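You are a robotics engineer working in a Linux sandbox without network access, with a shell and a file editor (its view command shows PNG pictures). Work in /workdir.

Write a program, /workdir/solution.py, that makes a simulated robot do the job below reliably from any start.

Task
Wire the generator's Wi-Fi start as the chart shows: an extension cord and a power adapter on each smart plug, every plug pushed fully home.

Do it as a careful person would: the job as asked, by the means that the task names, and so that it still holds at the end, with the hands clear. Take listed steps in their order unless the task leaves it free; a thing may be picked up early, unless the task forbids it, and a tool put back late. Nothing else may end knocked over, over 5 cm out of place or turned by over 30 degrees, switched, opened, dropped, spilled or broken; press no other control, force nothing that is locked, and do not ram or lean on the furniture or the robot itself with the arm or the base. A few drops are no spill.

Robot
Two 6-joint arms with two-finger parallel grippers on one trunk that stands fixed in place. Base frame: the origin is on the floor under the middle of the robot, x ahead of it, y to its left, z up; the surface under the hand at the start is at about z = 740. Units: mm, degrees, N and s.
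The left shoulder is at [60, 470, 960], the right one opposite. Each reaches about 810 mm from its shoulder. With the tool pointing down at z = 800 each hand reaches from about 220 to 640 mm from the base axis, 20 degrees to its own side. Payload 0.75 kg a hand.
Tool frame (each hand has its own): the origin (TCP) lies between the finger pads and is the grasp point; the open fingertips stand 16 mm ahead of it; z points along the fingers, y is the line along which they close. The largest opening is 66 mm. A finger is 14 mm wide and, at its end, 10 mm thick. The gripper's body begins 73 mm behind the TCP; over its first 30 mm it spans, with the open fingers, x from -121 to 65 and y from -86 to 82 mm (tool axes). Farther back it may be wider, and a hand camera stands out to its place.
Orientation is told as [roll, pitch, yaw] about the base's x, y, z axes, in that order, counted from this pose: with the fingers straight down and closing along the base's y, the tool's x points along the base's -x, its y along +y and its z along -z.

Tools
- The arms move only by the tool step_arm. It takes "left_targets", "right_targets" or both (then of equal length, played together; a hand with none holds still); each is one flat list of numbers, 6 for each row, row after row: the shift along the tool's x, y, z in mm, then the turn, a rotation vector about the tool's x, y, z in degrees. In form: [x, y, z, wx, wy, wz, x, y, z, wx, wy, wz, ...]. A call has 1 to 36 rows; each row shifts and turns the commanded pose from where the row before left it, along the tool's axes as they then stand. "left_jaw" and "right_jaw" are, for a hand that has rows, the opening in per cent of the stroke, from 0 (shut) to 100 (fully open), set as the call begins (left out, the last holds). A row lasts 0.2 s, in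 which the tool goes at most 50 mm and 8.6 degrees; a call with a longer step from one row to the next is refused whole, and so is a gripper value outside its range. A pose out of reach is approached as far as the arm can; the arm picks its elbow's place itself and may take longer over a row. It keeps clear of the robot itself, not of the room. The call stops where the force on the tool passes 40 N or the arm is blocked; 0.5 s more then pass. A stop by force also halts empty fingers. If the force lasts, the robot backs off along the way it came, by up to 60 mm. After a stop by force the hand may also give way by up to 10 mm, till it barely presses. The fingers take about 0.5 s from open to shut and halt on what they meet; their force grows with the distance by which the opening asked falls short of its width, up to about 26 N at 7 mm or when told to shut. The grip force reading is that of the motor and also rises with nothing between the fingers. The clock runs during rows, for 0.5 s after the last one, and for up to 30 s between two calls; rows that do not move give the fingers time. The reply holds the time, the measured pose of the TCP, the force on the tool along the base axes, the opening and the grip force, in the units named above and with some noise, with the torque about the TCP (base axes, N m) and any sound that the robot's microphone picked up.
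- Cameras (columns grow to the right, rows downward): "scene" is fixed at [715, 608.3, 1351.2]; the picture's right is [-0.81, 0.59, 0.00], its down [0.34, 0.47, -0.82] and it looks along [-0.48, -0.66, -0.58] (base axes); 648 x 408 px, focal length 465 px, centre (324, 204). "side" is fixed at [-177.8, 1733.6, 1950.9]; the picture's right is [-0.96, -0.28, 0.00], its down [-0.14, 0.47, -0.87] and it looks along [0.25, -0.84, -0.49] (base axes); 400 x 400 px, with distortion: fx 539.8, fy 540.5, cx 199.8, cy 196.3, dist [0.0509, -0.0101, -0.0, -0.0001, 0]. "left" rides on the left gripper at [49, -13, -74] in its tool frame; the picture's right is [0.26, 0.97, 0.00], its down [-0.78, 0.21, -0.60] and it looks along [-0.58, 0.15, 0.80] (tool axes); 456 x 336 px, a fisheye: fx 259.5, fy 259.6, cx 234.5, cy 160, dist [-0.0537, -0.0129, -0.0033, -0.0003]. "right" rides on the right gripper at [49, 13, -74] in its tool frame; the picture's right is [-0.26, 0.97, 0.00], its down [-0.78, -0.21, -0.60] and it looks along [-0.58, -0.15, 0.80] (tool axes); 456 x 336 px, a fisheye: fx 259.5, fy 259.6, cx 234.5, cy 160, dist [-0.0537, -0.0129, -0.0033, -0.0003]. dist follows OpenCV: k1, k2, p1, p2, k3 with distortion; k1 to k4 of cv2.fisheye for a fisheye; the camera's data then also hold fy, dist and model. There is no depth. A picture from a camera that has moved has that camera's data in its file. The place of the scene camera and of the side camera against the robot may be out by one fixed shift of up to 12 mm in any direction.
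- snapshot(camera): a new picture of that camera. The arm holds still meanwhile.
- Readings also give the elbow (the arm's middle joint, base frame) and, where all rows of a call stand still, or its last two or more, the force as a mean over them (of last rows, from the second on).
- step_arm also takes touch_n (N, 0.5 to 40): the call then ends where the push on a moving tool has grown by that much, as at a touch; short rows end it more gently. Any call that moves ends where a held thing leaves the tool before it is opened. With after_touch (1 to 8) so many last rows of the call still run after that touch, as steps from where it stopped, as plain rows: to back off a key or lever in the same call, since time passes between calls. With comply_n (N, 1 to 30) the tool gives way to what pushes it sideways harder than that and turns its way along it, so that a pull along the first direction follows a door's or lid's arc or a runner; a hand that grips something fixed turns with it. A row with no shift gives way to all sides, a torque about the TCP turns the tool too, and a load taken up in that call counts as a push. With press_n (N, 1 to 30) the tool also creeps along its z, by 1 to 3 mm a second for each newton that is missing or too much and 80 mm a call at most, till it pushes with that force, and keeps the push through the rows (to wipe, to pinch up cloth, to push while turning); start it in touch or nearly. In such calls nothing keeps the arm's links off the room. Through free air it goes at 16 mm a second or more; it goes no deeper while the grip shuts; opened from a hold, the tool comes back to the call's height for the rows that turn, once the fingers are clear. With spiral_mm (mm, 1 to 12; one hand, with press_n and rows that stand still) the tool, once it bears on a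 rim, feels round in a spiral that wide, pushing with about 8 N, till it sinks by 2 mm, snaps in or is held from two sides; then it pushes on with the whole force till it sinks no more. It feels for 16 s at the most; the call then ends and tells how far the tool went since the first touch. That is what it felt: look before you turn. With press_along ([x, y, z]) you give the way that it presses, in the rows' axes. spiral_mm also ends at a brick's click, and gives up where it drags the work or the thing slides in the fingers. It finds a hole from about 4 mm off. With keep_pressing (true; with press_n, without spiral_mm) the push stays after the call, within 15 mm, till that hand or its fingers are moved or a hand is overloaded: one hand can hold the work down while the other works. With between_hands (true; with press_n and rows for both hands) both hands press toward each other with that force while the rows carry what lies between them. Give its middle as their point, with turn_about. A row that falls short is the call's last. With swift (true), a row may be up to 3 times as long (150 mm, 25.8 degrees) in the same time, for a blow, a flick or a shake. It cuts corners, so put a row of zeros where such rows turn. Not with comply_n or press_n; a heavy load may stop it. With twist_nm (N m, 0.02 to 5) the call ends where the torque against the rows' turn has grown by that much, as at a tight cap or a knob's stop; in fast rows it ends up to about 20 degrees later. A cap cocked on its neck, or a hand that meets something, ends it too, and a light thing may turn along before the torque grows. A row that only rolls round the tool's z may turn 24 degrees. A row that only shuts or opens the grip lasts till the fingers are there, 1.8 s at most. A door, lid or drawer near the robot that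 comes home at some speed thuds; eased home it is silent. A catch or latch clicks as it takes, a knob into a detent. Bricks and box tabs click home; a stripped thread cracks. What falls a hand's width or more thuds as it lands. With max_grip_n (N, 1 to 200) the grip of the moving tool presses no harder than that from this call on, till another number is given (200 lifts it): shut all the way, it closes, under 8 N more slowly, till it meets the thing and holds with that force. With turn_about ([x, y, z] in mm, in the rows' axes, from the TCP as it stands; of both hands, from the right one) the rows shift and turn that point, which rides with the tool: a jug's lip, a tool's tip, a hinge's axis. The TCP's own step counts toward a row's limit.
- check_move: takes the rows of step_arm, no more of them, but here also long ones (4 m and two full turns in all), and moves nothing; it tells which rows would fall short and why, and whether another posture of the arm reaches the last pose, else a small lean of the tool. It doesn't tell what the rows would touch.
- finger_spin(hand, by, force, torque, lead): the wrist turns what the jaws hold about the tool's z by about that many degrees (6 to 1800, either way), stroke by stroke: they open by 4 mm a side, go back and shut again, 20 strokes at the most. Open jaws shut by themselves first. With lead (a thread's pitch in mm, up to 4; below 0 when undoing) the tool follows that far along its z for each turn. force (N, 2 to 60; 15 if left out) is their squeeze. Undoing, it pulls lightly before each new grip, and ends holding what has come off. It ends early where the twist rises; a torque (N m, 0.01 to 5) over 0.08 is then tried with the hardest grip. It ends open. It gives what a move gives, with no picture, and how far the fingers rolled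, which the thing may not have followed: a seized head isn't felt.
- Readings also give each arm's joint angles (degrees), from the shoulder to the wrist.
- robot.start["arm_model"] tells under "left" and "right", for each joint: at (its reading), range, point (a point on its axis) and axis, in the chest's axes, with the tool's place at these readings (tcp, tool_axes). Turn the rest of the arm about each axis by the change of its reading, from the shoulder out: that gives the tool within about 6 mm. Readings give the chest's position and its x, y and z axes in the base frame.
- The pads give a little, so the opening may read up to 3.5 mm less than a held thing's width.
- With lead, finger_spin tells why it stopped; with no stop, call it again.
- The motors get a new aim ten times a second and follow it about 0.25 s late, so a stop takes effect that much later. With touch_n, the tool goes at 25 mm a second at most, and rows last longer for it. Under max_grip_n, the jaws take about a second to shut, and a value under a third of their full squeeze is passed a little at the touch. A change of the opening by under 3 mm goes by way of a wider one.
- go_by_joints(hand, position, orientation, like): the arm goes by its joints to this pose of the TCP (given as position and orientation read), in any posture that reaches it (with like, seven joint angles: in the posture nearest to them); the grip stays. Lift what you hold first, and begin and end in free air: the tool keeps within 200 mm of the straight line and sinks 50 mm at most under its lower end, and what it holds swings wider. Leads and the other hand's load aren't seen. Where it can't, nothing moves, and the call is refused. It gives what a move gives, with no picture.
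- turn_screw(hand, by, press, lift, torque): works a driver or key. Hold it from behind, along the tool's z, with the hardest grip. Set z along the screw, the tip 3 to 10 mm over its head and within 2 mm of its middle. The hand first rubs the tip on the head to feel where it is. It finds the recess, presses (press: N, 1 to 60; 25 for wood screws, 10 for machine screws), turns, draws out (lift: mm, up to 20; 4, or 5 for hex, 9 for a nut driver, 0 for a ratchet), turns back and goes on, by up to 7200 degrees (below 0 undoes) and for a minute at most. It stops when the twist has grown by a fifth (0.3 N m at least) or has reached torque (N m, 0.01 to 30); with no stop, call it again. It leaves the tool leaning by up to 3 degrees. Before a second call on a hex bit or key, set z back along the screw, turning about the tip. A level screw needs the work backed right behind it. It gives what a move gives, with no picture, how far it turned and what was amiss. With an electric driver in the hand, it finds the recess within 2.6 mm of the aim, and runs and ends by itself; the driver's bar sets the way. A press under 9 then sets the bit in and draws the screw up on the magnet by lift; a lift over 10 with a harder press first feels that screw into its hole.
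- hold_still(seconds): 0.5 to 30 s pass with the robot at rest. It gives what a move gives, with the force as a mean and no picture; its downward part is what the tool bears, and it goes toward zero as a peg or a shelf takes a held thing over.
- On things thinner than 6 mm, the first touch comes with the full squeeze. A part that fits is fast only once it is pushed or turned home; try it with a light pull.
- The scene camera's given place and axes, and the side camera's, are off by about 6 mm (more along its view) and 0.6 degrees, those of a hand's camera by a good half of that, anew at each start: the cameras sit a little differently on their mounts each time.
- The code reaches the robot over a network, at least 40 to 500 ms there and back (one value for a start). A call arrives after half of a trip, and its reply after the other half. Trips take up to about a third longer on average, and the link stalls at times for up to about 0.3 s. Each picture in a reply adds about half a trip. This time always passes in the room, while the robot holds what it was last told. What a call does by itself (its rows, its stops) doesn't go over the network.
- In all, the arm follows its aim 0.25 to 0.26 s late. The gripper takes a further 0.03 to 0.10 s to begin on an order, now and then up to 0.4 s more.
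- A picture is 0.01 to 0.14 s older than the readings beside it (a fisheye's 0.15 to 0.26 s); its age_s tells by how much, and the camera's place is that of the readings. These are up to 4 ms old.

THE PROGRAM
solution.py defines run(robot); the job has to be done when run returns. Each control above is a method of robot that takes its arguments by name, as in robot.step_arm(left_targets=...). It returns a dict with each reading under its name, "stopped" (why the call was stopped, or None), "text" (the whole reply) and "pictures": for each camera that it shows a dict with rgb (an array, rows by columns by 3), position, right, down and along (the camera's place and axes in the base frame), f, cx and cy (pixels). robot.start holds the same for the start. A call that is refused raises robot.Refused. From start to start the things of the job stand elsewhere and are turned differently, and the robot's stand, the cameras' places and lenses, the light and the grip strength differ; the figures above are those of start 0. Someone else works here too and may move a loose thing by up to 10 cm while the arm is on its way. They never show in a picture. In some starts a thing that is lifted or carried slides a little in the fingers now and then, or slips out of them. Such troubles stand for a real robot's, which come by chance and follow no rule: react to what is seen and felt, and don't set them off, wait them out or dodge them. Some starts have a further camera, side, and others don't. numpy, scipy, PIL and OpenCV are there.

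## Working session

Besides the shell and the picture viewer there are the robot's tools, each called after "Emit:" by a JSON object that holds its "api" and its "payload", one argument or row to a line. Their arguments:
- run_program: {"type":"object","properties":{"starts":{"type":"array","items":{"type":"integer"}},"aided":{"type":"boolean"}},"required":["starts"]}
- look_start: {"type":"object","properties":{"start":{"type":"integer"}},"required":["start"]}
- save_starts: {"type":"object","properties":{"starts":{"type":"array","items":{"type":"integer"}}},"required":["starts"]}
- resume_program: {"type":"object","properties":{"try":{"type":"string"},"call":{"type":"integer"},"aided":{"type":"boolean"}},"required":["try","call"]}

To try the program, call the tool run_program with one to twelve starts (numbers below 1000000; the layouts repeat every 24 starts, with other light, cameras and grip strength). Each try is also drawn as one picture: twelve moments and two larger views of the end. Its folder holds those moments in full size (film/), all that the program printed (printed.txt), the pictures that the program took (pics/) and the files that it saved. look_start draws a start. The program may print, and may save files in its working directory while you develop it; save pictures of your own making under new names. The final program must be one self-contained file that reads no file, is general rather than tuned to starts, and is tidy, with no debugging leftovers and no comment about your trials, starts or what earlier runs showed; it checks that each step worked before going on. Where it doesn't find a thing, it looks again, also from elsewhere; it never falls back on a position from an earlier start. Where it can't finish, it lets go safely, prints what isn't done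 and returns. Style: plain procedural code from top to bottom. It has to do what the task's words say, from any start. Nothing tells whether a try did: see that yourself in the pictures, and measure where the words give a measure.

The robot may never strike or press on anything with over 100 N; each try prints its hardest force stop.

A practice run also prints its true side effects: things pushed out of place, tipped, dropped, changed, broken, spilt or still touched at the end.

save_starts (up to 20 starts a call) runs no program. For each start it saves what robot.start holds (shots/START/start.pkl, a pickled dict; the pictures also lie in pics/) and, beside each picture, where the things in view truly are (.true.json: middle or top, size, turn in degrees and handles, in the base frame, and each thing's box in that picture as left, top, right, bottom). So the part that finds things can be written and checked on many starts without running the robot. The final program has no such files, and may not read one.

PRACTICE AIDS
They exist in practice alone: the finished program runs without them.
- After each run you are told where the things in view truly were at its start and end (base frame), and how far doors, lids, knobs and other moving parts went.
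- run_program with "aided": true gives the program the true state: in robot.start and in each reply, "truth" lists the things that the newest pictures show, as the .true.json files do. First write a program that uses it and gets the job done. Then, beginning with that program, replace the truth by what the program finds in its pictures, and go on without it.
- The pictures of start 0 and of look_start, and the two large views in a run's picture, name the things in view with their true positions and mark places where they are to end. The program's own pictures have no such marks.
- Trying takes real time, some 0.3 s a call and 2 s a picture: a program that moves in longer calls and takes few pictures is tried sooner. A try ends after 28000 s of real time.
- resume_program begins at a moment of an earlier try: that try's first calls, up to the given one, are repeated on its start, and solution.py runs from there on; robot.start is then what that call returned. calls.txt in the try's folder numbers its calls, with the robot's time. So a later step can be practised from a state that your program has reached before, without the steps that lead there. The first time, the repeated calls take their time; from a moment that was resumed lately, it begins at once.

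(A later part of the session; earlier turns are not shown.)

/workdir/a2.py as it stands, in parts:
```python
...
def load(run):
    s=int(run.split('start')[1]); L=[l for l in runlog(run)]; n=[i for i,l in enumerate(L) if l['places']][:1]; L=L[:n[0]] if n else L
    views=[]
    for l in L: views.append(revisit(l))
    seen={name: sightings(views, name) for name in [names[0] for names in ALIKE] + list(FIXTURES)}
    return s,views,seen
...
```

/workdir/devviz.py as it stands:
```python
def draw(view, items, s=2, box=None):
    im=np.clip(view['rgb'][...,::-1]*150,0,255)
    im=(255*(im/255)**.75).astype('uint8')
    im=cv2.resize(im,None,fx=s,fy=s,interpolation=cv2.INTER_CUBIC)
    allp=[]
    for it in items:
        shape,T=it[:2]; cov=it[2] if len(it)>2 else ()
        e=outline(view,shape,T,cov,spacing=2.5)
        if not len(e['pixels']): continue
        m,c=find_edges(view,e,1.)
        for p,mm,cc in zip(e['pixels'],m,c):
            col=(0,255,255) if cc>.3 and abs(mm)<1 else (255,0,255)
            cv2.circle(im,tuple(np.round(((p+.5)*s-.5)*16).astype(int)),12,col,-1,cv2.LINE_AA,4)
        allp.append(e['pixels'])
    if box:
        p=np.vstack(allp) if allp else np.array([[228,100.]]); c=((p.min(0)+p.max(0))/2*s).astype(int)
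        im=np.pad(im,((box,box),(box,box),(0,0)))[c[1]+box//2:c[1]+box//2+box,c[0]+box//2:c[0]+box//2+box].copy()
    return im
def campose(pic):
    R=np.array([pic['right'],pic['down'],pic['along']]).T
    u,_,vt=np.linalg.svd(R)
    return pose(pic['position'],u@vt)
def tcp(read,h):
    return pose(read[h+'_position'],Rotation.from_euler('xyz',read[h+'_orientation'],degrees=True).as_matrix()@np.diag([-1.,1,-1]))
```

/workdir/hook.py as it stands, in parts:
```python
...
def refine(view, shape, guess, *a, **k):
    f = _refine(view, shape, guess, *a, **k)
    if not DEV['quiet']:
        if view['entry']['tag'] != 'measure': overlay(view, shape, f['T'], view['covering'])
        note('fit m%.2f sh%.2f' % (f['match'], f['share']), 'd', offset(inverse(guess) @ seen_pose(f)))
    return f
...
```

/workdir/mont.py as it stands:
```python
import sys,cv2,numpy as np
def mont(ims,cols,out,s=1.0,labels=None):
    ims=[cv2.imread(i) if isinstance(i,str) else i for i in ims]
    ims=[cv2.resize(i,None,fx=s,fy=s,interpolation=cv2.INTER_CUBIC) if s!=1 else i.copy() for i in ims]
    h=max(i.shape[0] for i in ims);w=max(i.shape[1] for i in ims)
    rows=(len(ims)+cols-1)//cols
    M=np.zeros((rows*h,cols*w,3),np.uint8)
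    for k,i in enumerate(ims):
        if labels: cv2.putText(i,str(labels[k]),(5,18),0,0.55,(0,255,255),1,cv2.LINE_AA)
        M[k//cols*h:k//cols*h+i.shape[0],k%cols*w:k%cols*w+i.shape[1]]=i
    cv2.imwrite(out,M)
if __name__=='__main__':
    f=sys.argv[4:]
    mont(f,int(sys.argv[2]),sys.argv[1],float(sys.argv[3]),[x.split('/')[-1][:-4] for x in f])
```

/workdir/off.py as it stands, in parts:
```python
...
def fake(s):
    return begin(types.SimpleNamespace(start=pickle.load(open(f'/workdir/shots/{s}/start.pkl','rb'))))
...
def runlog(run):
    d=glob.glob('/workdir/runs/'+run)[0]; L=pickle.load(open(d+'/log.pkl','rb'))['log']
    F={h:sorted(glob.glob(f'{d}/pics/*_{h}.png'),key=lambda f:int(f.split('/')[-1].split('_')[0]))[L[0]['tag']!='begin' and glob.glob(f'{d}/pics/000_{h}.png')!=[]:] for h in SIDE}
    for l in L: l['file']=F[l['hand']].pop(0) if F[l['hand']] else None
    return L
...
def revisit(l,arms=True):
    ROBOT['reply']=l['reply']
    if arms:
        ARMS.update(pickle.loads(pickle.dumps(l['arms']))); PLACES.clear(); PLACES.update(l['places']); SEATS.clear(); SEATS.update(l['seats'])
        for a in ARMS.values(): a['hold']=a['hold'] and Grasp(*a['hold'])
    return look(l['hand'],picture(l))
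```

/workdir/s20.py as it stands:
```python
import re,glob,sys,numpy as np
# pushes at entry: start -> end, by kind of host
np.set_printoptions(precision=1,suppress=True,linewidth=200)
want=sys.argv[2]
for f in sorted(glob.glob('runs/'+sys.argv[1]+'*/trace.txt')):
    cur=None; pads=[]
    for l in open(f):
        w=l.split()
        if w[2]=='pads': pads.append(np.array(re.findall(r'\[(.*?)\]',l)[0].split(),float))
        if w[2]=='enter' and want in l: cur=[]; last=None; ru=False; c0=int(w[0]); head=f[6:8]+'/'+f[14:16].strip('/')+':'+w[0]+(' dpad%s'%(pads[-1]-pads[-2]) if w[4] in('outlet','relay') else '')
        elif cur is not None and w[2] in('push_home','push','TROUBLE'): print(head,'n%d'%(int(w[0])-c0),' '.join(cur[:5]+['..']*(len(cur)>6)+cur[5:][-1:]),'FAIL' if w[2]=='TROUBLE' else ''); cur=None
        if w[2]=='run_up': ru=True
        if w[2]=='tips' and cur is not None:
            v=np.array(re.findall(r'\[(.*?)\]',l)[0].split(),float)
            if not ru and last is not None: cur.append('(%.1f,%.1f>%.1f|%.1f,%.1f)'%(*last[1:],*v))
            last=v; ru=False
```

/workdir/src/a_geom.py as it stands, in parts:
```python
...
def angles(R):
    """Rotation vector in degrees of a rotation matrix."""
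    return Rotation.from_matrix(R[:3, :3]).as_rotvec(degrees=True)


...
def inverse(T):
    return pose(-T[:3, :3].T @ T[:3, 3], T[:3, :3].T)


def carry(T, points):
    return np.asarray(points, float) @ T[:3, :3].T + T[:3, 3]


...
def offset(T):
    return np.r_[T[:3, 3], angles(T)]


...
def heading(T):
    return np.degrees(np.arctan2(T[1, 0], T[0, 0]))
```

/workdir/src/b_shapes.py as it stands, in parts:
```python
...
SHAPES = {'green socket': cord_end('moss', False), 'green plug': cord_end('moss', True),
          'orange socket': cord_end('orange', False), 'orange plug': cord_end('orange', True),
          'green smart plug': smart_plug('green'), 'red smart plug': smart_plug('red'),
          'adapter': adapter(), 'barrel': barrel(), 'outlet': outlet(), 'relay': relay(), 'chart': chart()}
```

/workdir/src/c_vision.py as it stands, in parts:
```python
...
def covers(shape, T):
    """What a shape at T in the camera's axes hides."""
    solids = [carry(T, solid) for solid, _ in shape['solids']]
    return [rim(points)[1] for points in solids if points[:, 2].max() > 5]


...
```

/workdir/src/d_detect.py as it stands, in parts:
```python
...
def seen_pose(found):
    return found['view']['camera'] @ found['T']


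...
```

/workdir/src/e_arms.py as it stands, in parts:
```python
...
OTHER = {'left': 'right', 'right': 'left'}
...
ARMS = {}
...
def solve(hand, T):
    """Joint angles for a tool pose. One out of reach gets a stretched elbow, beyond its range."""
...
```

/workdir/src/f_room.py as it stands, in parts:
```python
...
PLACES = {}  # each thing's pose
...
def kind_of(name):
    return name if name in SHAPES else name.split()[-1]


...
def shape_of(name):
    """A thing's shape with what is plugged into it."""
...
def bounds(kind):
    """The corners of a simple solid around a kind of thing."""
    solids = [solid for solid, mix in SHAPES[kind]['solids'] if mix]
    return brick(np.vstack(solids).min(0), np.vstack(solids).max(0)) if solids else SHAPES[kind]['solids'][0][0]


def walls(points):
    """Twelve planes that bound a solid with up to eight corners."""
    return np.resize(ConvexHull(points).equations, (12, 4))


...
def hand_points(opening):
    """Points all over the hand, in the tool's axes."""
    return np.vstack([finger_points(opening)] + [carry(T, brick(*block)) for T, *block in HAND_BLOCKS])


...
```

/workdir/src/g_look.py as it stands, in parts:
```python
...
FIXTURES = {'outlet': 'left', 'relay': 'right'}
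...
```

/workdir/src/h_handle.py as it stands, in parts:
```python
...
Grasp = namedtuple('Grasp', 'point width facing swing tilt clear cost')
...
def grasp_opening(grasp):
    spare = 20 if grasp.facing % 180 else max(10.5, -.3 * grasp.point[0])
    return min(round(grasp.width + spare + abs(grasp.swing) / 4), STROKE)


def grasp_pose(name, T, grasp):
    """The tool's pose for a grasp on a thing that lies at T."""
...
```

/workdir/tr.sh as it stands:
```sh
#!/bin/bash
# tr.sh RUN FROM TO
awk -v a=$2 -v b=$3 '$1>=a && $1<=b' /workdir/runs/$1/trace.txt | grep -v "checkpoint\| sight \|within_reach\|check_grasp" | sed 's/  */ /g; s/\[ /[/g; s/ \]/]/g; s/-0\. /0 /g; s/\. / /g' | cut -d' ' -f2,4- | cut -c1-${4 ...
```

```bash
cd /workdir; cat > s22.py <<'E'
exec(open('off.py').read())
np.set_printoptions(precision=1,suppress=True,linewidth=200,sign=' ')
fake(0)
def variant(shape,m): return {**shape,'solids':[(s,m if s[:,0].max()>1 else mix) for s,mix in shape['solids']]}
t0=time.time(); box=sys.argv[1]
for run in sorted(glob.glob('runs/02[89]*')):
    L=runlog(run[5:])
    for a,b in zip(L,L[1:]):
        h=a['hand']; n=a['arms'][h]['holds']
        if a['tag']=='check_grasp' and b['tag']=='measure' and n and h==FIXTURES[box] and not a['arms'][OTHER[h]]['holds'] and 'pair' in b:
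            out=[]
            old=b['camera']@inverse(b['arms'][h]['mount'])@b['arms'][h]['grasp']@b['pair'][2][0]
            for l in (a,b):
                v=revisit(l); cov=covers(shape_of(n),inverse(ARMS[h]['mount'])@ARMS[h]['grasp'])
                f=refine(v,SHAPES[box],PLACES[box],28,(4,4,4,3,3,3),[(r,p,0) for r in (0,-4,4) for p in (0,-5,5)],covering=cov)
                out.append('%.2f sh%.2f %s'%(f['match'],f['share'],offset(inverse(old)@seen_pose(f))))
            print(run[6:8],run[14:],a['call'],n[0],offset(inverse(PLACES[box])@old),*out,sep='|')
print(time.time()-t0)
E
python3 s22.py outlet | sed 's/  */ /g; s/\[ /[/g; s/-0\. /0 /g; s/\. / /g'
```

```text
28|12|610|o|[3 2.4 0.8 0.2 0.3 0.8]|0.87 sh0.50 [0 0 0.2 -0.2 -0.1 -0.1]|0.84 sh0.66 [0 -0.1 0 -0.1 0 0 ]
28|12|669|g|[1.2 2.4 0.9 0 0.5 0.9]|0.76 sh0.61 [0.9 -0.2 -0.2 -0.1 -0.1 -0.3]|0.76 sh0.68 [0.4 -0.1 -0.1 -0.1 0 -0.3]
28|13|660|o|[3.1 0.4 2.7 -0.4 -0.3 0.2]|0.71 sh0.68 [-0.7 -0.2 -0.3 0.1 0.2 0 ]|0.68 sh0.78 [0.1 0 0 0 0 0 ]
28|13|824|g|[2 1.2 2.2 -0.2 0 0.2]|0.70 sh0.83 [0 -0.6 0.2 -0.3 -0.1 -0.2]|0.67 sh0.78 [0.1 -0.4 -0.1 -0.2 0 0 ]
28|4|458|o|[2.6 -0.3 0.6 -0.2 -0.3 0.1]|0.83 sh0.45 [0.5 0.3 -0.3 -0.2 -0.2 -0.5]|0.82 sh0.67 [0 0 0 -0.1 0 0 ]
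28|4|501|g|[2 0.4 0.2 -0.2 -0.2 0 ]|0.72 sh0.60 [-0.1 -0.1 -0.2 -0.1 0.1 0 ]|0.71 sh0.69 [0.1 -0.1 -0.1 -0.1 0 0 ]
28|5|420|o|[4.4 0 3.1 0.3 -0.7 0.8]|0.71 sh0.54 [0.2 0.1 -0.1 -0.5 0.2 -0.5]|0.76 sh0.75 [0 -0.1 0.1 -0.1 0 0 ]
28|5|505|g|[2.6 0 2.4 -0.1 -0.4 0.3]|0.74 sh0.68 [-0.4 0.6 0.1 0 0.3 0.2]|0.71 sh0.73 [-0.2 0.1 0.1 0.3 0.1 0.3]
28|6|470|o|[2.3 0.1 0.8 -0.2 -0.5 0.1]|0.80 sh0.40 [0.4 0.2 -0.6 -0.4 -0.2 -0.7]|0.74 sh0.63 [0 0 0 0 0 0.]
28|6|501|g|[2.1 0.3 1.1 -0.3 -0.4 0.1]|0.69 sh0.62 [0.3 0 -0.3 0 0.1 -0.1]|0.69 sh0.69 [0.1 0 0 0 0 -0.1]
28|8|610|o|[-2.4 -1.1 0.2 -0.6 0.5 -0.7]|0.71 sh0.38 [0.4 0.1 0 -0.2 -0.3 -0.4]|0.75 sh0.57 [0 -0.1 0.1 -0.1 0 0 ]
28|8|683|g|[-1.3 -0.5 0.4 -0.7 0.2 -0.6]|0.68 sh0.70 [0.1 -0.2 0.1 -0.2 0.1 -0.1]|0.67 sh0.68 [0.2 0 0 0 0.1 0 ]
29|31|368|o|[-1.5 1.3 -2.6 0.7 1.4 0.4]|0.79 sh0.39 [2.4 -1.1 2.8 -2.8 6 -0.2]|0.75 sh0.60 [2.6 -0.8 2.5 -2.8 6 0 ]
29|31|392|o|[1.4 0.5 -0.1 -1.9 6.9 0.3]|0.63 sh0.31 [-0.4 -0.3 0 -0.1 0.1 -0.4]|0.70 sh0.62 [-0.2 -0.1 0.1 -0.1 0.3 0.1]
29|31|524|g|[-6.1 0.6 1 -2.2 3.7 -0.6]|0.92 sh0.60 [7 -0.1 -0.3 0 3.6 0.6]|0.89 sh0.66 [6.9 0 -0.4 0 3.6 0.7]
29|31|586|g|[1.4 0.2 0 -2.2 7 0.1]|0.92 sh0.68 [-0.6 -0.1 -0.1 0 0.3 -0.1]|0.89 sh0.70 [-0.4 0.1 -0.1 0 0.3 0 ]
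29|31|669|o|[1.3 -0.2 -0.1 -2.1 6.9 0.2]|0.64 sh0.42 [0.1 0.6 0 0 0.3 -0.1]|0.80 sh0.70 [0 0.2 -0.1 0 0.3 0.1]
29|31|790|o|[1.1 0.1 -0.1 -2.1 7 0.1]|0.69 sh0.50 [0 0.1 0.1 0 0.3 0 ]|0.78 sh0.65 [0 0.2 -0.2 0 0.3 0.1]
29|31|873|o|[1.4 0.4 -0.1 -2 6.8 -0.1]|0.69 sh0.35 [-0.1 -0.2 0.1 -0.1 0.6 0.3]|0.69 sh0.45 [-0.3 -0.2 0 0 0.4 0.2]
29|32|407|o|[-2.7 0.6 0.3 -0.1 0.6 -0.2]|0.75 sh0.32 [0.5 -0.2 0 -0.2 0.1 -0.2]|0.77 sh0.53 [-0.1 -0.1 0 -0.1 0 -0.1]
29|32|445|g|[-1.7 0.6 0.6 -0.2 0.4 -0.3]|0.67 sh0.51 [0.4 -0.2 0.3 -0.1 0.1 0 ]|0.66 sh0.61 [0.2 -0.1 -0.1 -0.1 0 -0.2]
29|33|535|o|[-1.4 0.9 -0.2 0 5.5 -0.5]|0.87 sh0.11 [1.1 0.4 -0.6 -0.3 -0.2 -0.5]|0.84 sh0.45 [1.1 -0.2 0 0.1 0.8 0.7]
29|33|685|g|[0.2 0.8 -0.2 0 6 -0.1]|0.69 sh0.41 [-0.1 0 -0.1 0 0.1 0.2]|0.77 sh0.58 [-0.2 0 0 0 0.3 0 ]
29|35|451|o|[-1.2 -1.6 0.8 -0.2 0.4 -0.4]|0.82 sh0.49 [0 0 0.2 0 0.1 0.2]|0.81 sh0.68 [0.1 -0.1 0.2 -0.1 0 0 ]
29|35|629|g|[-0.2 -1.7 0.8 -0.3 0.3 -0.6]|0.74 sh0.53 [-0.2 0 0 0 0 0.1]|0.87 sh0.67 [-0.1 0 0 0 0 0 ]
29|36|368|o|[3.9 -0.8 1.6 -0.3 -0.2 0 ]|0.83 sh0.36 [-0.1 0 -0.4 -0.1 0 -0.1]|0.81 sh0.62 [0.1 0 0 -0.1 0 0 ]
29|36|441|g|[3.2 -0.4 1.1 -0.4 0 0 ]|0.74 sh0.58 [-0.2 0.1 -0.2 0 0 0.1]|0.77 sh0.63 [0.1 -0.1 0 0 0 0 ]
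29|37|515|o|[1.6 0.8 2.3 0.1 -0.3 0.7]|0.68 sh0.46 [1.7 0.3 1.1 -0.2 0 -0.2]|0.71 sh0.67 [1.4 0.2 0.9 -0.1 0.1 0 ]
29|37|642|g|[1.6 1 3.1 -0.1 0 0.4]|0.65 sh0.64 [-0.1 0.3 -0.2 0.1 0.1 0.2]|0.64 sh0.69 [-0.1 0 0 0 0.1 0 ]
29|37|683|g|[1.9 1 2.6 -0.1 0.2 0.5]|0.59 sh0.64 [0.1 0.1 0.1 0.1 -0.1 0.1]|0.58 sh0.64 [0.1 0.1 0.1 0.1 0 0.1]
36.72761607170105
```

```bash
cd /workdir; python3 - <<'E'
exec(open('off.py').read())
for run in sorted(glob.glob('runs/02[89]*')):
    L=pickle.load(open(run+'/log.pkl','rb'))['log']; P=L[20]['places']
    print(run[5:],*[f'{n} {P[n][:3,3].round()} {angles(P[n]).round(1)}' for n in FIXTURES])
E
```

```text
028_start12 outlet [552. 253. 778.] [-0.2 -0.3 -0. ] relay [ 554. -268.  778.] [ 0.7 -0.3  0.1]
028_start13 outlet [603. 246. 778.] [ 0.2 -0.2 -0.3] relay [ 600. -274.  777.] [ 0.5  0.  -0.2]
028_start4 outlet [601. 203. 778.] [ 0.2 -0.   0.6] relay [ 606. -318.  778.] [ 0.2 -0.4  0.1]
028_start5 outlet [603. 202. 778.] [ 0.2  0.2 -0. ] relay [ 605. -321.  778.] [ 0.2 -0.6 -0.1]
028_start6 outlet [596. 203. 778.] [0.2 0.4 0.3] relay [ 600. -318.  778.] [ 0.1 -1.5  0.2]
028_start8 outlet [593. 252. 778.] [ 0.4 -0.1  0.4] relay [ 597. -270.  778.] [-0.  -1.   0.2]
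029_start31 outlet [552. 153. 779.] [ 2.1 -7.1  0.3] relay [ 557. -369.  777.] [ 0.8 -0.1  0.2]
029_start32 outlet [594. 252. 778.] [ 0.1 -0.2  0.1] relay [ 598. -270.  778.] [ 0.  -1.3  0.3]
029_start33 outlet [551. 151. 779.] [-0.  -5.8 -0.2] relay [ 553. -370.  778.] [ 0.1 -0.9  0.1]
029_start35 outlet [600. 202. 778.] [0.1 0.  0.5] relay [ 605. -320.  777.] [ 0.4  0.1 -0.1]
029_start36 outlet [550. 254. 778.] [0.2 0.1 0.1] relay [ 553. -267.  778.] [ 0.5 -0.4 -0.1]
029_start37 outlet [606. 249. 778.] [ 0.  -0.3 -0.4] relay [ 603. -275.  778.] [ 0.2 -1.2 -0.5]
```

```bash
cd /workdir; python3 s20.py '029' 'smart' | sed 's/  */ /g; s/-0\.0/0/g; s/0\./\./g'; python3 s20.py '029' 'socket' | sed 's/  */ /g; s/-0\.0/0/g; s/0\./\./g'; python3 s20.py '029' 'relay' | sed 's/  */ /g; s/-0\.0/0/g; s/0\./\./g';  python3 show.py 029_start37 '[263,264,266,267,302,303,305,306]' 2 '(130,0,358,140)'
```

```text
29/31:122 n15 (.2,-.4>3.6|.1,.0) 
29/31:255 n9 (.7,-.3>3.2|.0,-.1) 
29/32:115 n39 (.1,.0>-.1|1.0,1.9) (-.5,-.9>3.5|.2,-.3) 
29/32:316 n9 (-.3,-.4>.7|.4,-.9) (.4,-.9>3.8|.1,-.5) 
29/33:136 n9 (-.5,.4>3.8|.1,-.1) 
29/33:309 n6 (-.1,-.5>3.4|-.1,-.3) 
29/35:158 n9 (-.6,0>3.7|.0,0) 
29/35:287 n18 (-.9,0>3.9|0,-.2) 
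29/36:129 n9 (-.2,.1>3.3|.1,-.3) 
29/36:252 n6 (.2,-.4>3.5|.1,-.3) 
29/37:116 n9 (-.1,-.4>3.3|.1,-.7) 
29/37:252 n57 (.1,-.7>0|1.6,1.8) (-1.0,-.6>.0|.4,1.6) (-.9,.2>-.1|-.2,3.8) FAIL
29/37:360 n66 (.5,-.2>0|.6,2.8) (.5,-1.0>.5|.7,-.3) (-.1,.7>.0|-.4,2.1) (.6,-2.3>3.4|.2,-.7) 
29/31:182 n9 (-.4,-.7>4.0|.1,.9) 
29/31:333 n9 (.2,-.2>3.5|.1,.7) 
29/32:370 n12 (-.6,-.3>3.9|.1,1.2) 
29/33:190 n15 (0,.5>3.9|.1,.5) 
29/33:441 n21 (.0,-.5>4.1|.1,.6) 
29/35:212 n9 (.7,-.1>3.4|.0,1.2) 
29/35:371 n48 (.0,.5>-.1|-1.3,2.5) (0,-.4>4.1|-.1,1.1) 
29/36:188 n12 (.0,-.9>3.8|-.1,1.1) 
29/36:304 n12 (.4,.3>3.7|-.1,1.2) 
29/37:172 n9 (.1,-.1>2.7|.5,.7) 
29/37:475 n12 (.1,-.1>2.9|-.1,.8) 
29/31:32 dpad[ .1 .3 -.2] n6 (.5,1.2>1.9|-.1,-1.0) 
29/31:58 dpad[.2 .1 .2] n10 (.1,.8>1.7|.3,-.6) (.3,-.6>2.5|.3,-.6) 
29/32:36 dpad[-.6 . .7] n10 (.3,.9>2.6|0,-.5) 
29/32:66 dpad[ .1 -.2 .7] n6 (-.1,-.1>1.9|.4,-1.0) 
29/33:32 dpad[. . .6] n4 (-.5,.3>2.4|.0,-.5) 
29/33:75 dpad[ .1 -.2 .5] n6 (.8,.0>2.7|.7,-.4) 
29/35:44 dpad[.1 . .4] n4 (.3,.7>2.8|-.4,.3) 
29/35:80 dpad[.1 . .6] n8 (-.6,.9>2.7|.2,-1.0) 
29/36:34 dpad[. .1 .7] n6 (-.6,.8>1.6|-.1,.0) (-.1,.0>2.7|-.1,.0) 
29/36:79 dpad[.2 . .3] n6 (.3,.0>2.2|-.8,-.4) 
29/37:32 dpad[ .1 -.1 .2] n8 (-.3,.8>1.7|-.2,-.2) (-.2,-.2>2.7|-.2,-.3) 
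29/37:60 dpad[.2 .1 .4] n14 (.5,1.2>1.7|.1,-.4) (.1,-.4>1.9|.1,-.4) (.1,.6>1.8|.1,.3) (.1,.3>2.9|.1,.4) 
29/37:717 dpad[ . -.1 .1] n6 (-.9,.9>2.0|.2,-.2) 
```

View /workdir/v/a.png

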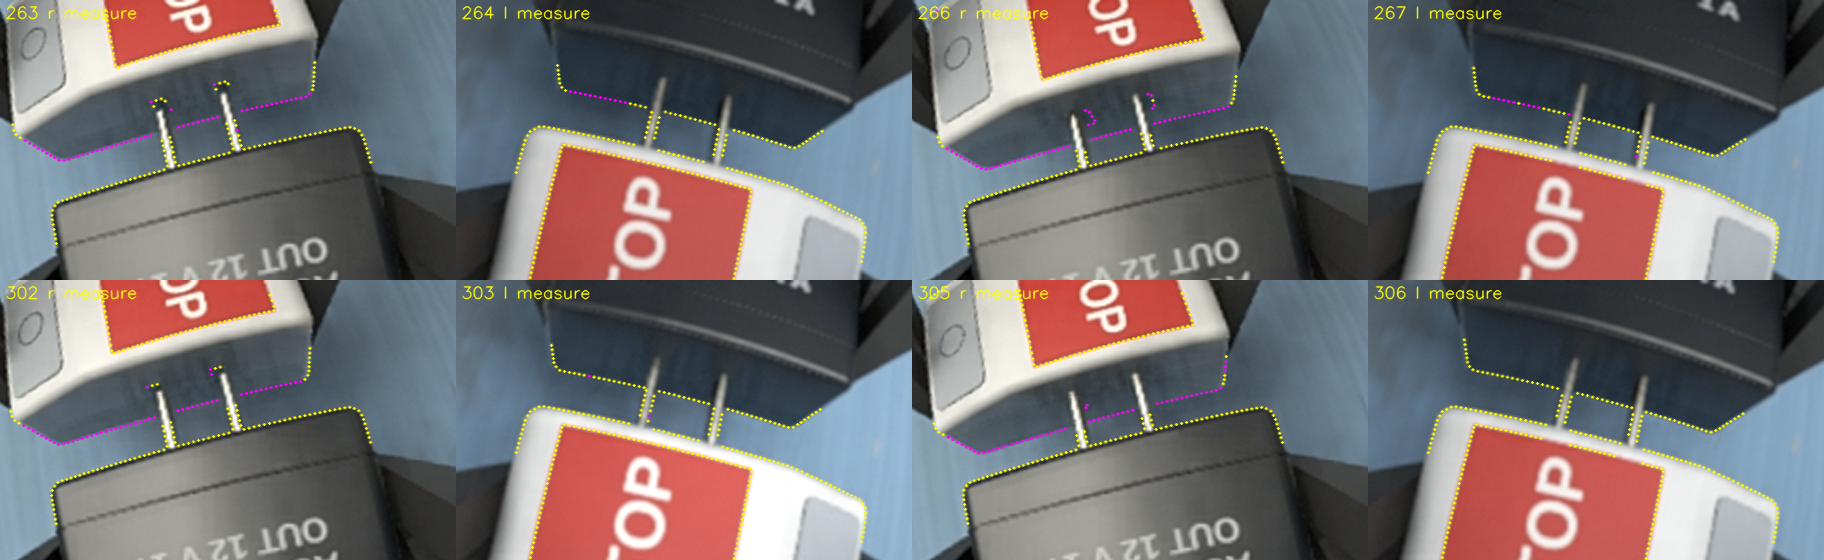

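```bash
cd /workdir; for r in 31 33 35 36; do grep -B14 "TROUBLE something" runs/029_start$r/trace.txt | grep "take\|before shut\|TROUBLE" | sed 's/  */ /g; s/TROUBLE something is in the way at/X/' | cut -d' ' -f2,4- | cut -c1-110 | sed "s/^/$r /"; done; python3 - <<'E'
exec(open('/workdir/off.py').read())
ims=[];lab=[]
for r,cs in (('31',[547]),('33',[239,382,566]),('35',[26,590]),('36',[339])):
    L=runlog('029_start'+r)
    for c in cs:
        l=[l for l in L if l['call']<c][-1]; ims.append((255*(cv2.imread(l['file'])/255)**.8).astype('uint8')); lab.append(f"{r} {l['call']}")
mont(ims,4,'/workdir/v/a.png',1,lab)
E
```

```text
31 540 take left green plug G((-14, 0) f0 s0 t35) True
31 546 before shutting: miss (base) [0.9 0.6 1.1] F [-4. 6.6 2. ]
31 547 X the green plug
33 238 before shutting: miss (base) [1.7 3.1 6.4] F [0.6 1.1 1.1]
33 239 X the red smart plug
33 374 take left orange socket G((-14, 0) f0 s0 t35) True
33 381 before shutting: miss (base) [ 0.7 -2.1 3.8] F [-5.6 6.1 11.6]
33 382 X the orange socket
33 558 take left green plug G((-14, 0) f0 s0 t39) True
33 565 before shutting: miss (base) [3.1 1.6 6.3] F [-9.7 15.1 27.9]
33 566 X the green plug
35 20 take right START barrel G((-12, 0) f0 s5 t32) True
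35 25 before shutting: miss (base) [1.2 0.4 6.5] F [-8.4 -3.6 9.7]
35 26 X the START barrel
35 589 before shutting: miss (base) [ 2.9 -2.5 6.1] F [-0.3 0.9 1.6]
35 590 X the green plug
36 333 take left orange plug G((-14, 0) f0 s0 t29) True
36 338 before shutting: miss (base) [ 4.5 -1. 10.2] F [-6.7 5.3 17.1]
36 339 X the orange plug
```

View /workdir/v/a.png

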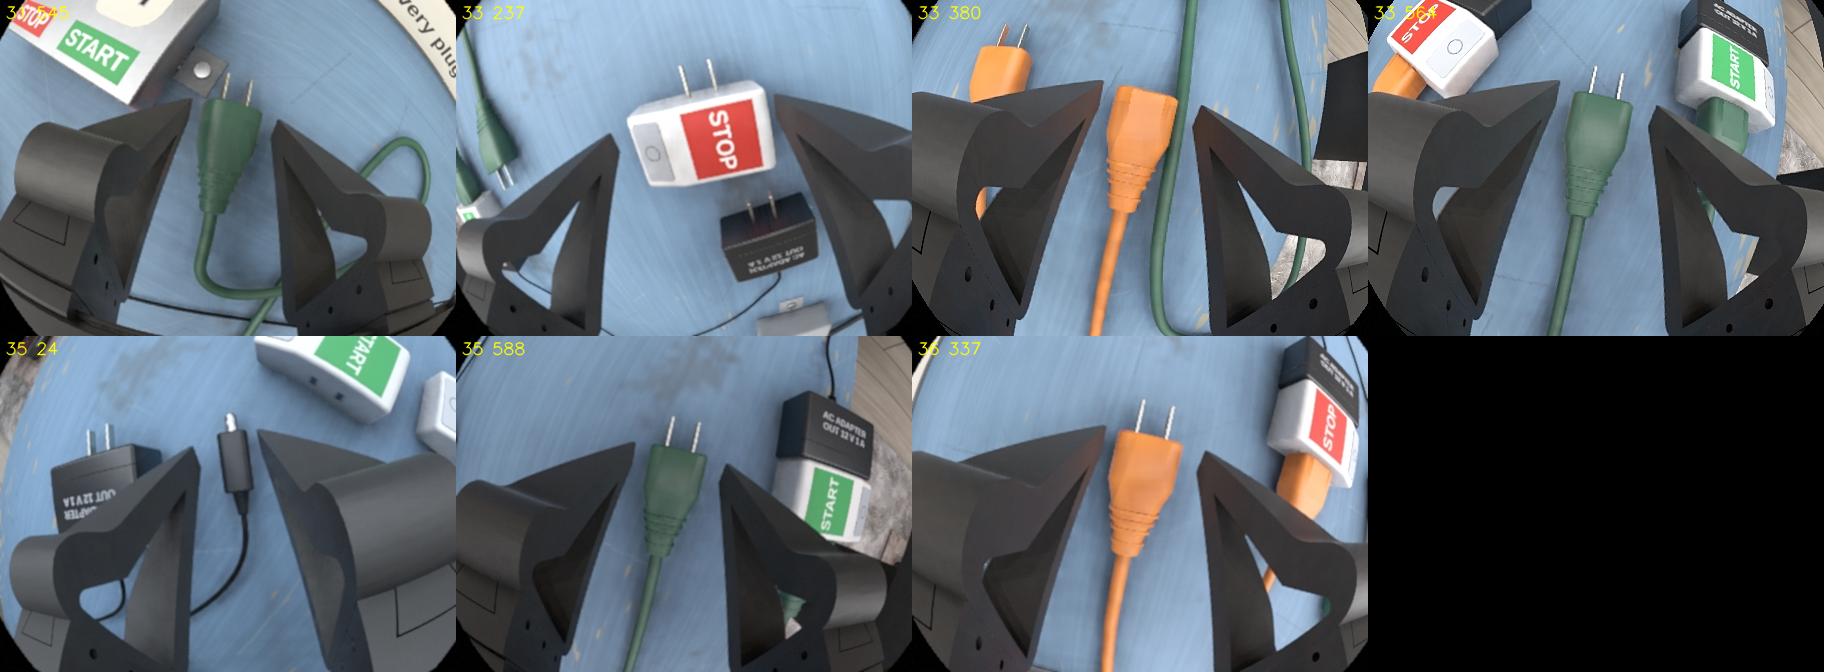

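```bash
cd /workdir; python3 - <<'E'
exec(open('/workdir/off.py').read())
fake(0); np.set_printoptions(precision=1)
for r,c,n,g in (('33',566,'green plug',Grasp((-14,0),26.6,0,0,39,2,0)),('35',26,'START barrel',Grasp((-12,0),12.6,0,5,32,1.5,0)),('36',339,'orange plug',Grasp((-14,0),26.6,0,0,29.5,2,0))):
    L=runlog('029_start'+r); l=[l for l in L if l['call']<c][-1]; revisit(l); h=l['hand']
    G=grasp_pose(n,PLACES[n],g); P=hand_points(grasp_opening(g)); W=carry(G,P)
    print(r,G[:3,3],heading(PLACES[n]),'lowest body',W[P[:,2]<-60][:,2].min()-740, solve(h,G))
    for o,T in PLACES.items():
        if o==n: continue
        d=(walls(carry(T,bounds(kind_of(o))))@np.c_[W,np.ones(len(W))].T).max(0)
        if d.min()<30: print('   ',o,T[:3,3],'%.1f'%d.min(),P[d.argmin()])
E
./tr.sh 029_start36 339 372 120 | grep "take\|fetch\|put_down\|before\|opening"; ./tr.sh 029_start33 566 690 120 | grep "take\|fetch\|put_down\|before\|opening\|TROUBLE\|plug_into"
```

```text
33 [332.1  69.5 757.9] -74.70508659926438 lowest body 4.416531170260782 [ -48.2   35.7   29.1 -131.6   25.3  -26.3]
    green smart plug [279.2  16.4 755.4] 9.2 [ 7.  28.5 16. ]
    green socket [279.2  16.4 755.4] 9.9 [  0.   39.4 -26. ]
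    orange socket [413.5   2.4 759.7] 23.4 [  7.  -28.5  16. ]
35 [ 451.4 -159.5  758.5] 126.84439374838216 lowest body 31.83351306200882 [ 26.   51.9 -16.6  35.1  69.1  57. ]
    green smart plug [466.6 -70.8 755.6] 26.1 [ 7. 22. 16.]
    START adapter [ 387.9 -182.1  754.7] 6.4 [  0.  -30.4 -20. ]
    STOP adapter [ 466.  -283.6  754.7] 20.1 [-81.8 -25.  -91.3]
    STOP barrel [ 529.9 -278.1  746.4] 19.1 [-98.9   5.  -82.6]
    relay [ 605.1 -320.   777.4] 5.1 [-104.2   15.   -92.9]
36 [508.3  44.9 758.9] -89.0594431203648 lowest body 31.902675749747118 [ -35.    57.1  -27.5  -39.1   46.  -101.8]
    red smart plug [420.1  11.8 755.4] 20.8 [ 19.   36.9 -20. ]
    orange socket [420.1  11.8 755.4] 19.8 [ -8.3  44.5 -38. ]
    outlet [550.1 254.2 778.2] 4.8 [-109.4    5.  -103.1]
345 fetch left orange plug  0
345 take left orange plug G((-40, 0) f0 s0 t24) False
350 before shutting: miss (base) [0.9 -0.5 1.6] F [-0.4 0.2 3.1]
352 opening 19.4
352 put_down left [498 86 750.]/-72
358 take left orange plug G((-14, 0) f0 s0 t32) True
363 before shutting: miss (base) [1 -2.4 2.6] F [-0.6 -0.6 1.9]
365 opening 25.6
566 TROUBLE something is in the way at the green plug
570 plug_into_box green plug outlet START
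572 fetch left green plug  0
572 take left green plug G((-40, 0) f0 s0 t12) False
577 before shutting: miss (base) [0.4 -1 2.2] F [-2.8 4 8.8]
579 opening 19.3
579 put_down left [319 127 750.]/-89
585 take left green plug G((-14, 0) f0 s-4 t39) True
590 before shutting: miss (base) [0.3 -1.6 6.5] F [-7.4 11.2 30.]
591 TROUBLE stopped in row 2 (left hand): the force on the tool passed its limit at 42 N (the readings are from after th
595 plug_into_box green plug outlet START
597 fetch left green plug  0
597 take left green plug G((-40, 0) f180 s0 t0) False
604 before shutting: miss (base) [0 0 2.5] F [-5.6 6.9 11.7]
606 opening 19.2
606 put_down left [338 115 750.]/-82
612 fetch left green plug  0
612 take left green plug G((-40, 0) f180 s0 t0) False
617 before shutting: miss (base) [1.4 0.3 0.6] F [-3.2 4.4 3.8]
619 opening 19.7
619 put_down left [336 125 750.]/-80
625 fetch left green plug  0
625 take left green plug G((-40, 0) f180 s0 t0) False
630 before shutting: miss (base) [-0.2 0.1 1.2] F [-1.8 2.9 3.3]
632 opening 19.3
632 put_down left [338 137 750.]/-76
638 fetch left green plug  0
638 take left green plug G((-40, 0) f180 s0 t0) False
643 before shutting: miss (base) [1.1 0.2 0.9] F [-5.3 4.2 5.9]
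645 opening 19.2
645 put_down left [321 195 750.]/-69
649 TROUBLE the green plug is out of reach
654 plug_into_box green plug outlet START
656 fetch left green plug  0
656 take left green plug G((-14, 0) f180 s0 t0) False
663 before shutting: miss (base) [-1.4 1.1 0.1] F [-5.3 3.4 2.6]
665 opening 25.6
665 put_down left [390 214 750.]/-8
671 take left green plug G((-14, 0) f0 s0 t35) True
679 before shutting: miss (base) [-2.4 1.8 -1.] F [-2.9 1.8 5.]
681 opening 25.7
```

```bash
cd /workdir && wc -l src/*.py && cat src/a_geom.py src/b_shapes.py
```

```text
   59 src/a_geom.py
  140 src/b_shapes.py
  231 src/c_vision.py
  122 src/d_detect.py
  193 src/e_arms.py
  151 src/f_room.py
  224 src/g_look.py
  234 src/h_handle.py
  236 src/i_insert.py
   63 src/j_run.py
 1653 total
from collections import namedtuple
from functools import cache
from itertools import permutations, product

import cv2
import numpy as np
from scipy.optimize import least_squares
from scipy.spatial import ConvexHull
from scipy.spatial.transform import Rotation


# ---------------------------------------------------------------- poses

def turn(vector):
    """Rotation matrix of a rotation vector in degrees."""
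    return cv2.Rodrigues(np.radians(np.array(vector, float)))[0]


def angles(R):
    """Rotation vector in degrees of a rotation matrix."""
    return Rotation.from_matrix(R[:3, :3]).as_rotvec(degrees=True)


def pose(position=(0, 0, 0), rotation=(0, 0, 0)):
    """4 x 4 pose from a position and a rotation matrix or vector."""
    T = np.eye(4)
    T[:3, :3] = rotation if np.ndim(rotation) == 2 else turn(rotation)
    T[:3, 3] = position
    return T


def inverse(T):
    return pose(-T[:3, :3].T @ T[:3, 3], T[:3, :3].T)


def carry(T, points):
    return np.asarray(points, float) @ T[:3, :3].T + T[:3, 3]


def step(six):
    """The pose of a small shift and turn, and below its reverse."""
    return pose(six[:3], six[3:])


def offset(T):
    return np.r_[T[:3, 3], angles(T)]


def length(v):
    return float(np.linalg.norm(v))


def wrap(degrees):
    return (degrees + 180) % 360 - 180


def heading(T):
    return np.degrees(np.arctan2(T[1, 0], T[0, 0]))



# ---------------------------------------------------------------- the things, in mm
# A shape is a set of convex solids and flat marks, with spots that show (1) or lack (-1) a material when it lies flat.
# A connector's x axis points the way it is pushed in (a socket's: the way it faces) from the middle of its
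# mating face. A box's z axis points out of its sockets.

def corners(wide, high, radius):
    """Outline of a rectangle with rounded corners, from its half sizes."""
    arc = np.radians(np.linspace(0, 90, 5))
    return np.array([(sx * (wide - radius) + radius * np.cos(a), sy * (high - radius) + radius * np.sin(a))
                     for k, (sx, sy) in enumerate([(1, 1), (-1, 1), (-1, -1), (1, -1)]) for a in arc + k * np.pi / 2])


def loft(*sections):
    """A solid through cross sections (x, half width, half height, corner radius)."""
    return np.array([(x, y, z) for x, *size in sections for y, z in corners(*size)])


def block(low, high, radius):
    """A box with rounded edges."""
    middle, half = np.add(low, high) / 2, np.subtract(high, low) / 2
    return middle + loft(*[(way * (half[0] - radius + radius * np.sin(a)), half[1] - cut, half[2] - cut, radius - cut)
                           for way in (-1, 1) for a in np.radians([0, 30, 60, 85])
                           for cut in [radius * (1 - np.cos(a))]])


def rod(*sections):
    return loft(*[(x, radius, radius, radius - .01) for x, radius in sections])


def patch(x0, x1, y0, y1, z):
    return np.array([(x0, y0, z), (x1, y0, z), (x1, y1, z), (x0, y1, z)], float)


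def plate(y, *size):
    return np.c_[corners(*size) + (0, y), np.zeros(20)]


def spots(material, sign, xs, ys, z):
    return [((x, y, z), material, sign) for x in xs for y in ys]


def slots(x, way):
    return [(np.array([(x, y - 1.3, -3.9), (x, y + 1.3, -3.9), (x, y + 1.3, 3.9), (x, y - 1.3, 3.9)])[::way], 'hole')
            for y in (-6.35, 6.35)]


BLADES = [(patch(0, 15.2, y - .8, y + .8, 3.15), 'white') for y in (-6.35, 6.35)]
SOCKET_GAP = 31.1


def cord_end(mix, prongs):
    body = loft((0, 12.2, 9.65, 4.3), (-1.1, 13.3, 10.75, 5.4), (-19.7, 13.25, 10.15, 4.8), (-31.1, 9.7, 8.1, 5.45))
    tail = loft((-31.1, 9.85, 8.7, 5.45), (-51.4, 6, 6, 5.99))
    return {'solids': [(body, mix), (tail, mix), (rod((-50, 4), (-60, 5)), None)] + (BLADES if prongs else []),
            'marks': [] if prongs else slots(0, 1), 'rest': 10.5,
            'spots': spots(mix, 1, (-4, -11, -18, -25), (-7, 0, 7), 3) + spots(mix, 1, (-32, -39, -46), (0,), 3)
            + spots(mix, -1, (-4, -18), (-20, 20), 3) + spots(mix, -1, (-44, -56), (-14, 14), 3)
            + spots(mix, -1, (8,), (-9, 0, 9), 3)}


def smart_plug(mix):
    body = np.vstack([block((-37.1, -25.8, -15.5), (0, 19.8, 15.85), 2.85),
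                      block((-37.1, -23.8, -13.9), (0, 35.95, 9.8), 2.85)])
    return {'solids': [(body, 'white')] + BLADES,
            'marks': [(patch(-34, -3.25, -19.45, 10.2, 15.95), mix)] + slots(-37.1, -1), 'rest': 15.5,
            'spots': spots(mix, 1, (-30, -25, -12, -7), (-15, -5, 6), 15)
            + spots('white', 1, (-30, -18, -7), (15, 22, 29), 15) + spots('bench', 1, (-52, 14), (-18, 22), 0)
            + spots('bench', 1, (-18,), (-38, 48), 0)}


def adapter():
    return {'solids': [(block((-35.9, -27.7, -15), (0, 27.7, 15), 2.4), 'black'),
                       (rod((-35.9, 3.5), (-47, 2.5)), None)] + BLADES, 'marks': [], 'rest': 15.,
            'spots': spots('black', 1, (-32, -18, -4), (-24, -10, 10, 24), 3) + spots('black', 1, (-42, -47), (0,), 3)
            + spots('black', -1, (-47, 11), (-20, 20), 3) + spots('black', -1, (-28, -8), (-39, 39), 3)
            + spots('black', -1, (8, 13), (0,), 3)}


def barrel():
    body = loft((0, 5.5, 5.5, 2), (-.85, 6.3, 6.3, 2.8), (-25, 6.3, 6.3, 2.8), (-25.85, 5.5, 5.5, 2))
    return {'solids': [(body, 'black'), (rod((-25.85, 3.7), (-37, 2)), 'black'),
                       (rod((0, 1.4), (7.3, 1.4), (8.5, .4)), 'white'), (rod((-36, 1.6), (-43, 2)), None)],
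            'marks': [], 'rest': 6.4,
            'spots': spots('black', 1, (-3, -9, -16, -22), (-3, 3), 2) + spots('black', 1, (-29, -34), (0,), 2)
            + spots('black', -1, (-4, -14, -24), (-12, 12), 2) + spots('black', -1, (-36,), (-9, 9), 2)
            + spots('black', -1, (6, 11), (0,), 2)}


def labels(x):
    """START lies toward a box's -y, STOP toward its +y."""
    return [(patch(x, x + 16.85, y - 21.95, y + 21.95, .1), mix)
            for y, mix in ((-SOCKET_GAP, 'green'), (SOCKET_GAP, 'red'))]


def label_spots(x):
    return (spots('green', 1, (x + 2.5, x + 14.5), (-49, -37, -25, -13), 0)
            + spots('red', 1, (x + 2.5, x + 14.5), (13, 25, 37, 49), 0) + spots('bench', -1, (-15, 20), (-54, 0, 54), 0))


def outlet():
    marks = labels(-40.45)
    for y in (-SOCKET_GAP, SOCKET_GAP):
        marks += [(patch(-3.9, 3.9, y + side - 1.35, y + side + 1.35, 0), 'hole') for side in (-6.35, 6.35)]
        marks += [(plate(y, 16.05, 18.55, 11.65), 'bright')]
    return {'solids': [(block((-44.75, -61.85, -38.2), (28.8, 61.85, .1), 1.1), 'white')], 'marks': marks,
            'rest': 38.2, 'spots': label_spots(-40.45)}


def relay():
    holes = [(plate(y, 3.07, 3.07, 3.06), 'hole') for y in (-SOCKET_GAP, SOCKET_GAP)]
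    return {'solids': [(block((-47.5, -62.25, -37.45), (26.95, 62.25, 0), 4.85), 'white')],
            'marks': labels(-39.45) + holes, 'rest': 37.45, 'spots': label_spots(-39.45)}


def chart():
    """The easel, from the middle of its lower front edge."""
    across = range(-195, 196, 30)
    return {'solids': [(np.array([(x, y, z) for x, z in ((0, 0), (153, 265), (193, 0)) for y in (-210., 210)]), None)],
            'marks': [], 'rest': 0.,
            'spots': spots('card', 1, (4,), across, 7) + spots('card', -1, (-7,), across, 0)
            + [spot for z in (7, 40, 80) for spot in spots('card', 1, (.58 * z,), (-203, -190, 190, 203), z)
               + spots('card', -1, (.58 * z,), (-230, -217, 217, 230), z)]}


def fingers(opening):
    """The two fingers in the tool's axes. Only their tips are matched; the rest just hides things."""
    tip = [(-1.87, .1, 17.02), (8.17, .1, 17.02), (7.62, 2.09, 18.13)]
    waist = [(16, 18.3, -22), (-6.5, 11.35, -22), (-15.7, 3.85, -22), (11.85, 4.9, -22)]
    base = [(-26.3, 6.75, -52), (14, 7.75, -45), (19.7, 26, -40), (-10, 20, -52)]
    root = [(x, y, z) for x, z in ((24, -40), (31, -52), (25, -75), (-20, -75), (-22, -52)) for y in (7, 32)]
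    return {'solids': [(np.add(points, (0, opening / 2, 0)) * (1, side, 1), mix) for side in (1, -1)
                       for points, mix in ((tip + waist, 'black'), (waist + base, None), (root, None))], 'marks': []}


SHAPES = {'green socket': cord_end('moss', False), 'green plug': cord_end('moss', True),
          'orange socket': cord_end('orange', False), 'orange plug': cord_end('orange', True),
          'green smart plug': smart_plug('green'), 'red smart plug': smart_plug('red'),
          'adapter': adapter(), 'barrel': barrel(), 'outlet': outlet(), 'relay': relay(), 'chart': chart()}
```

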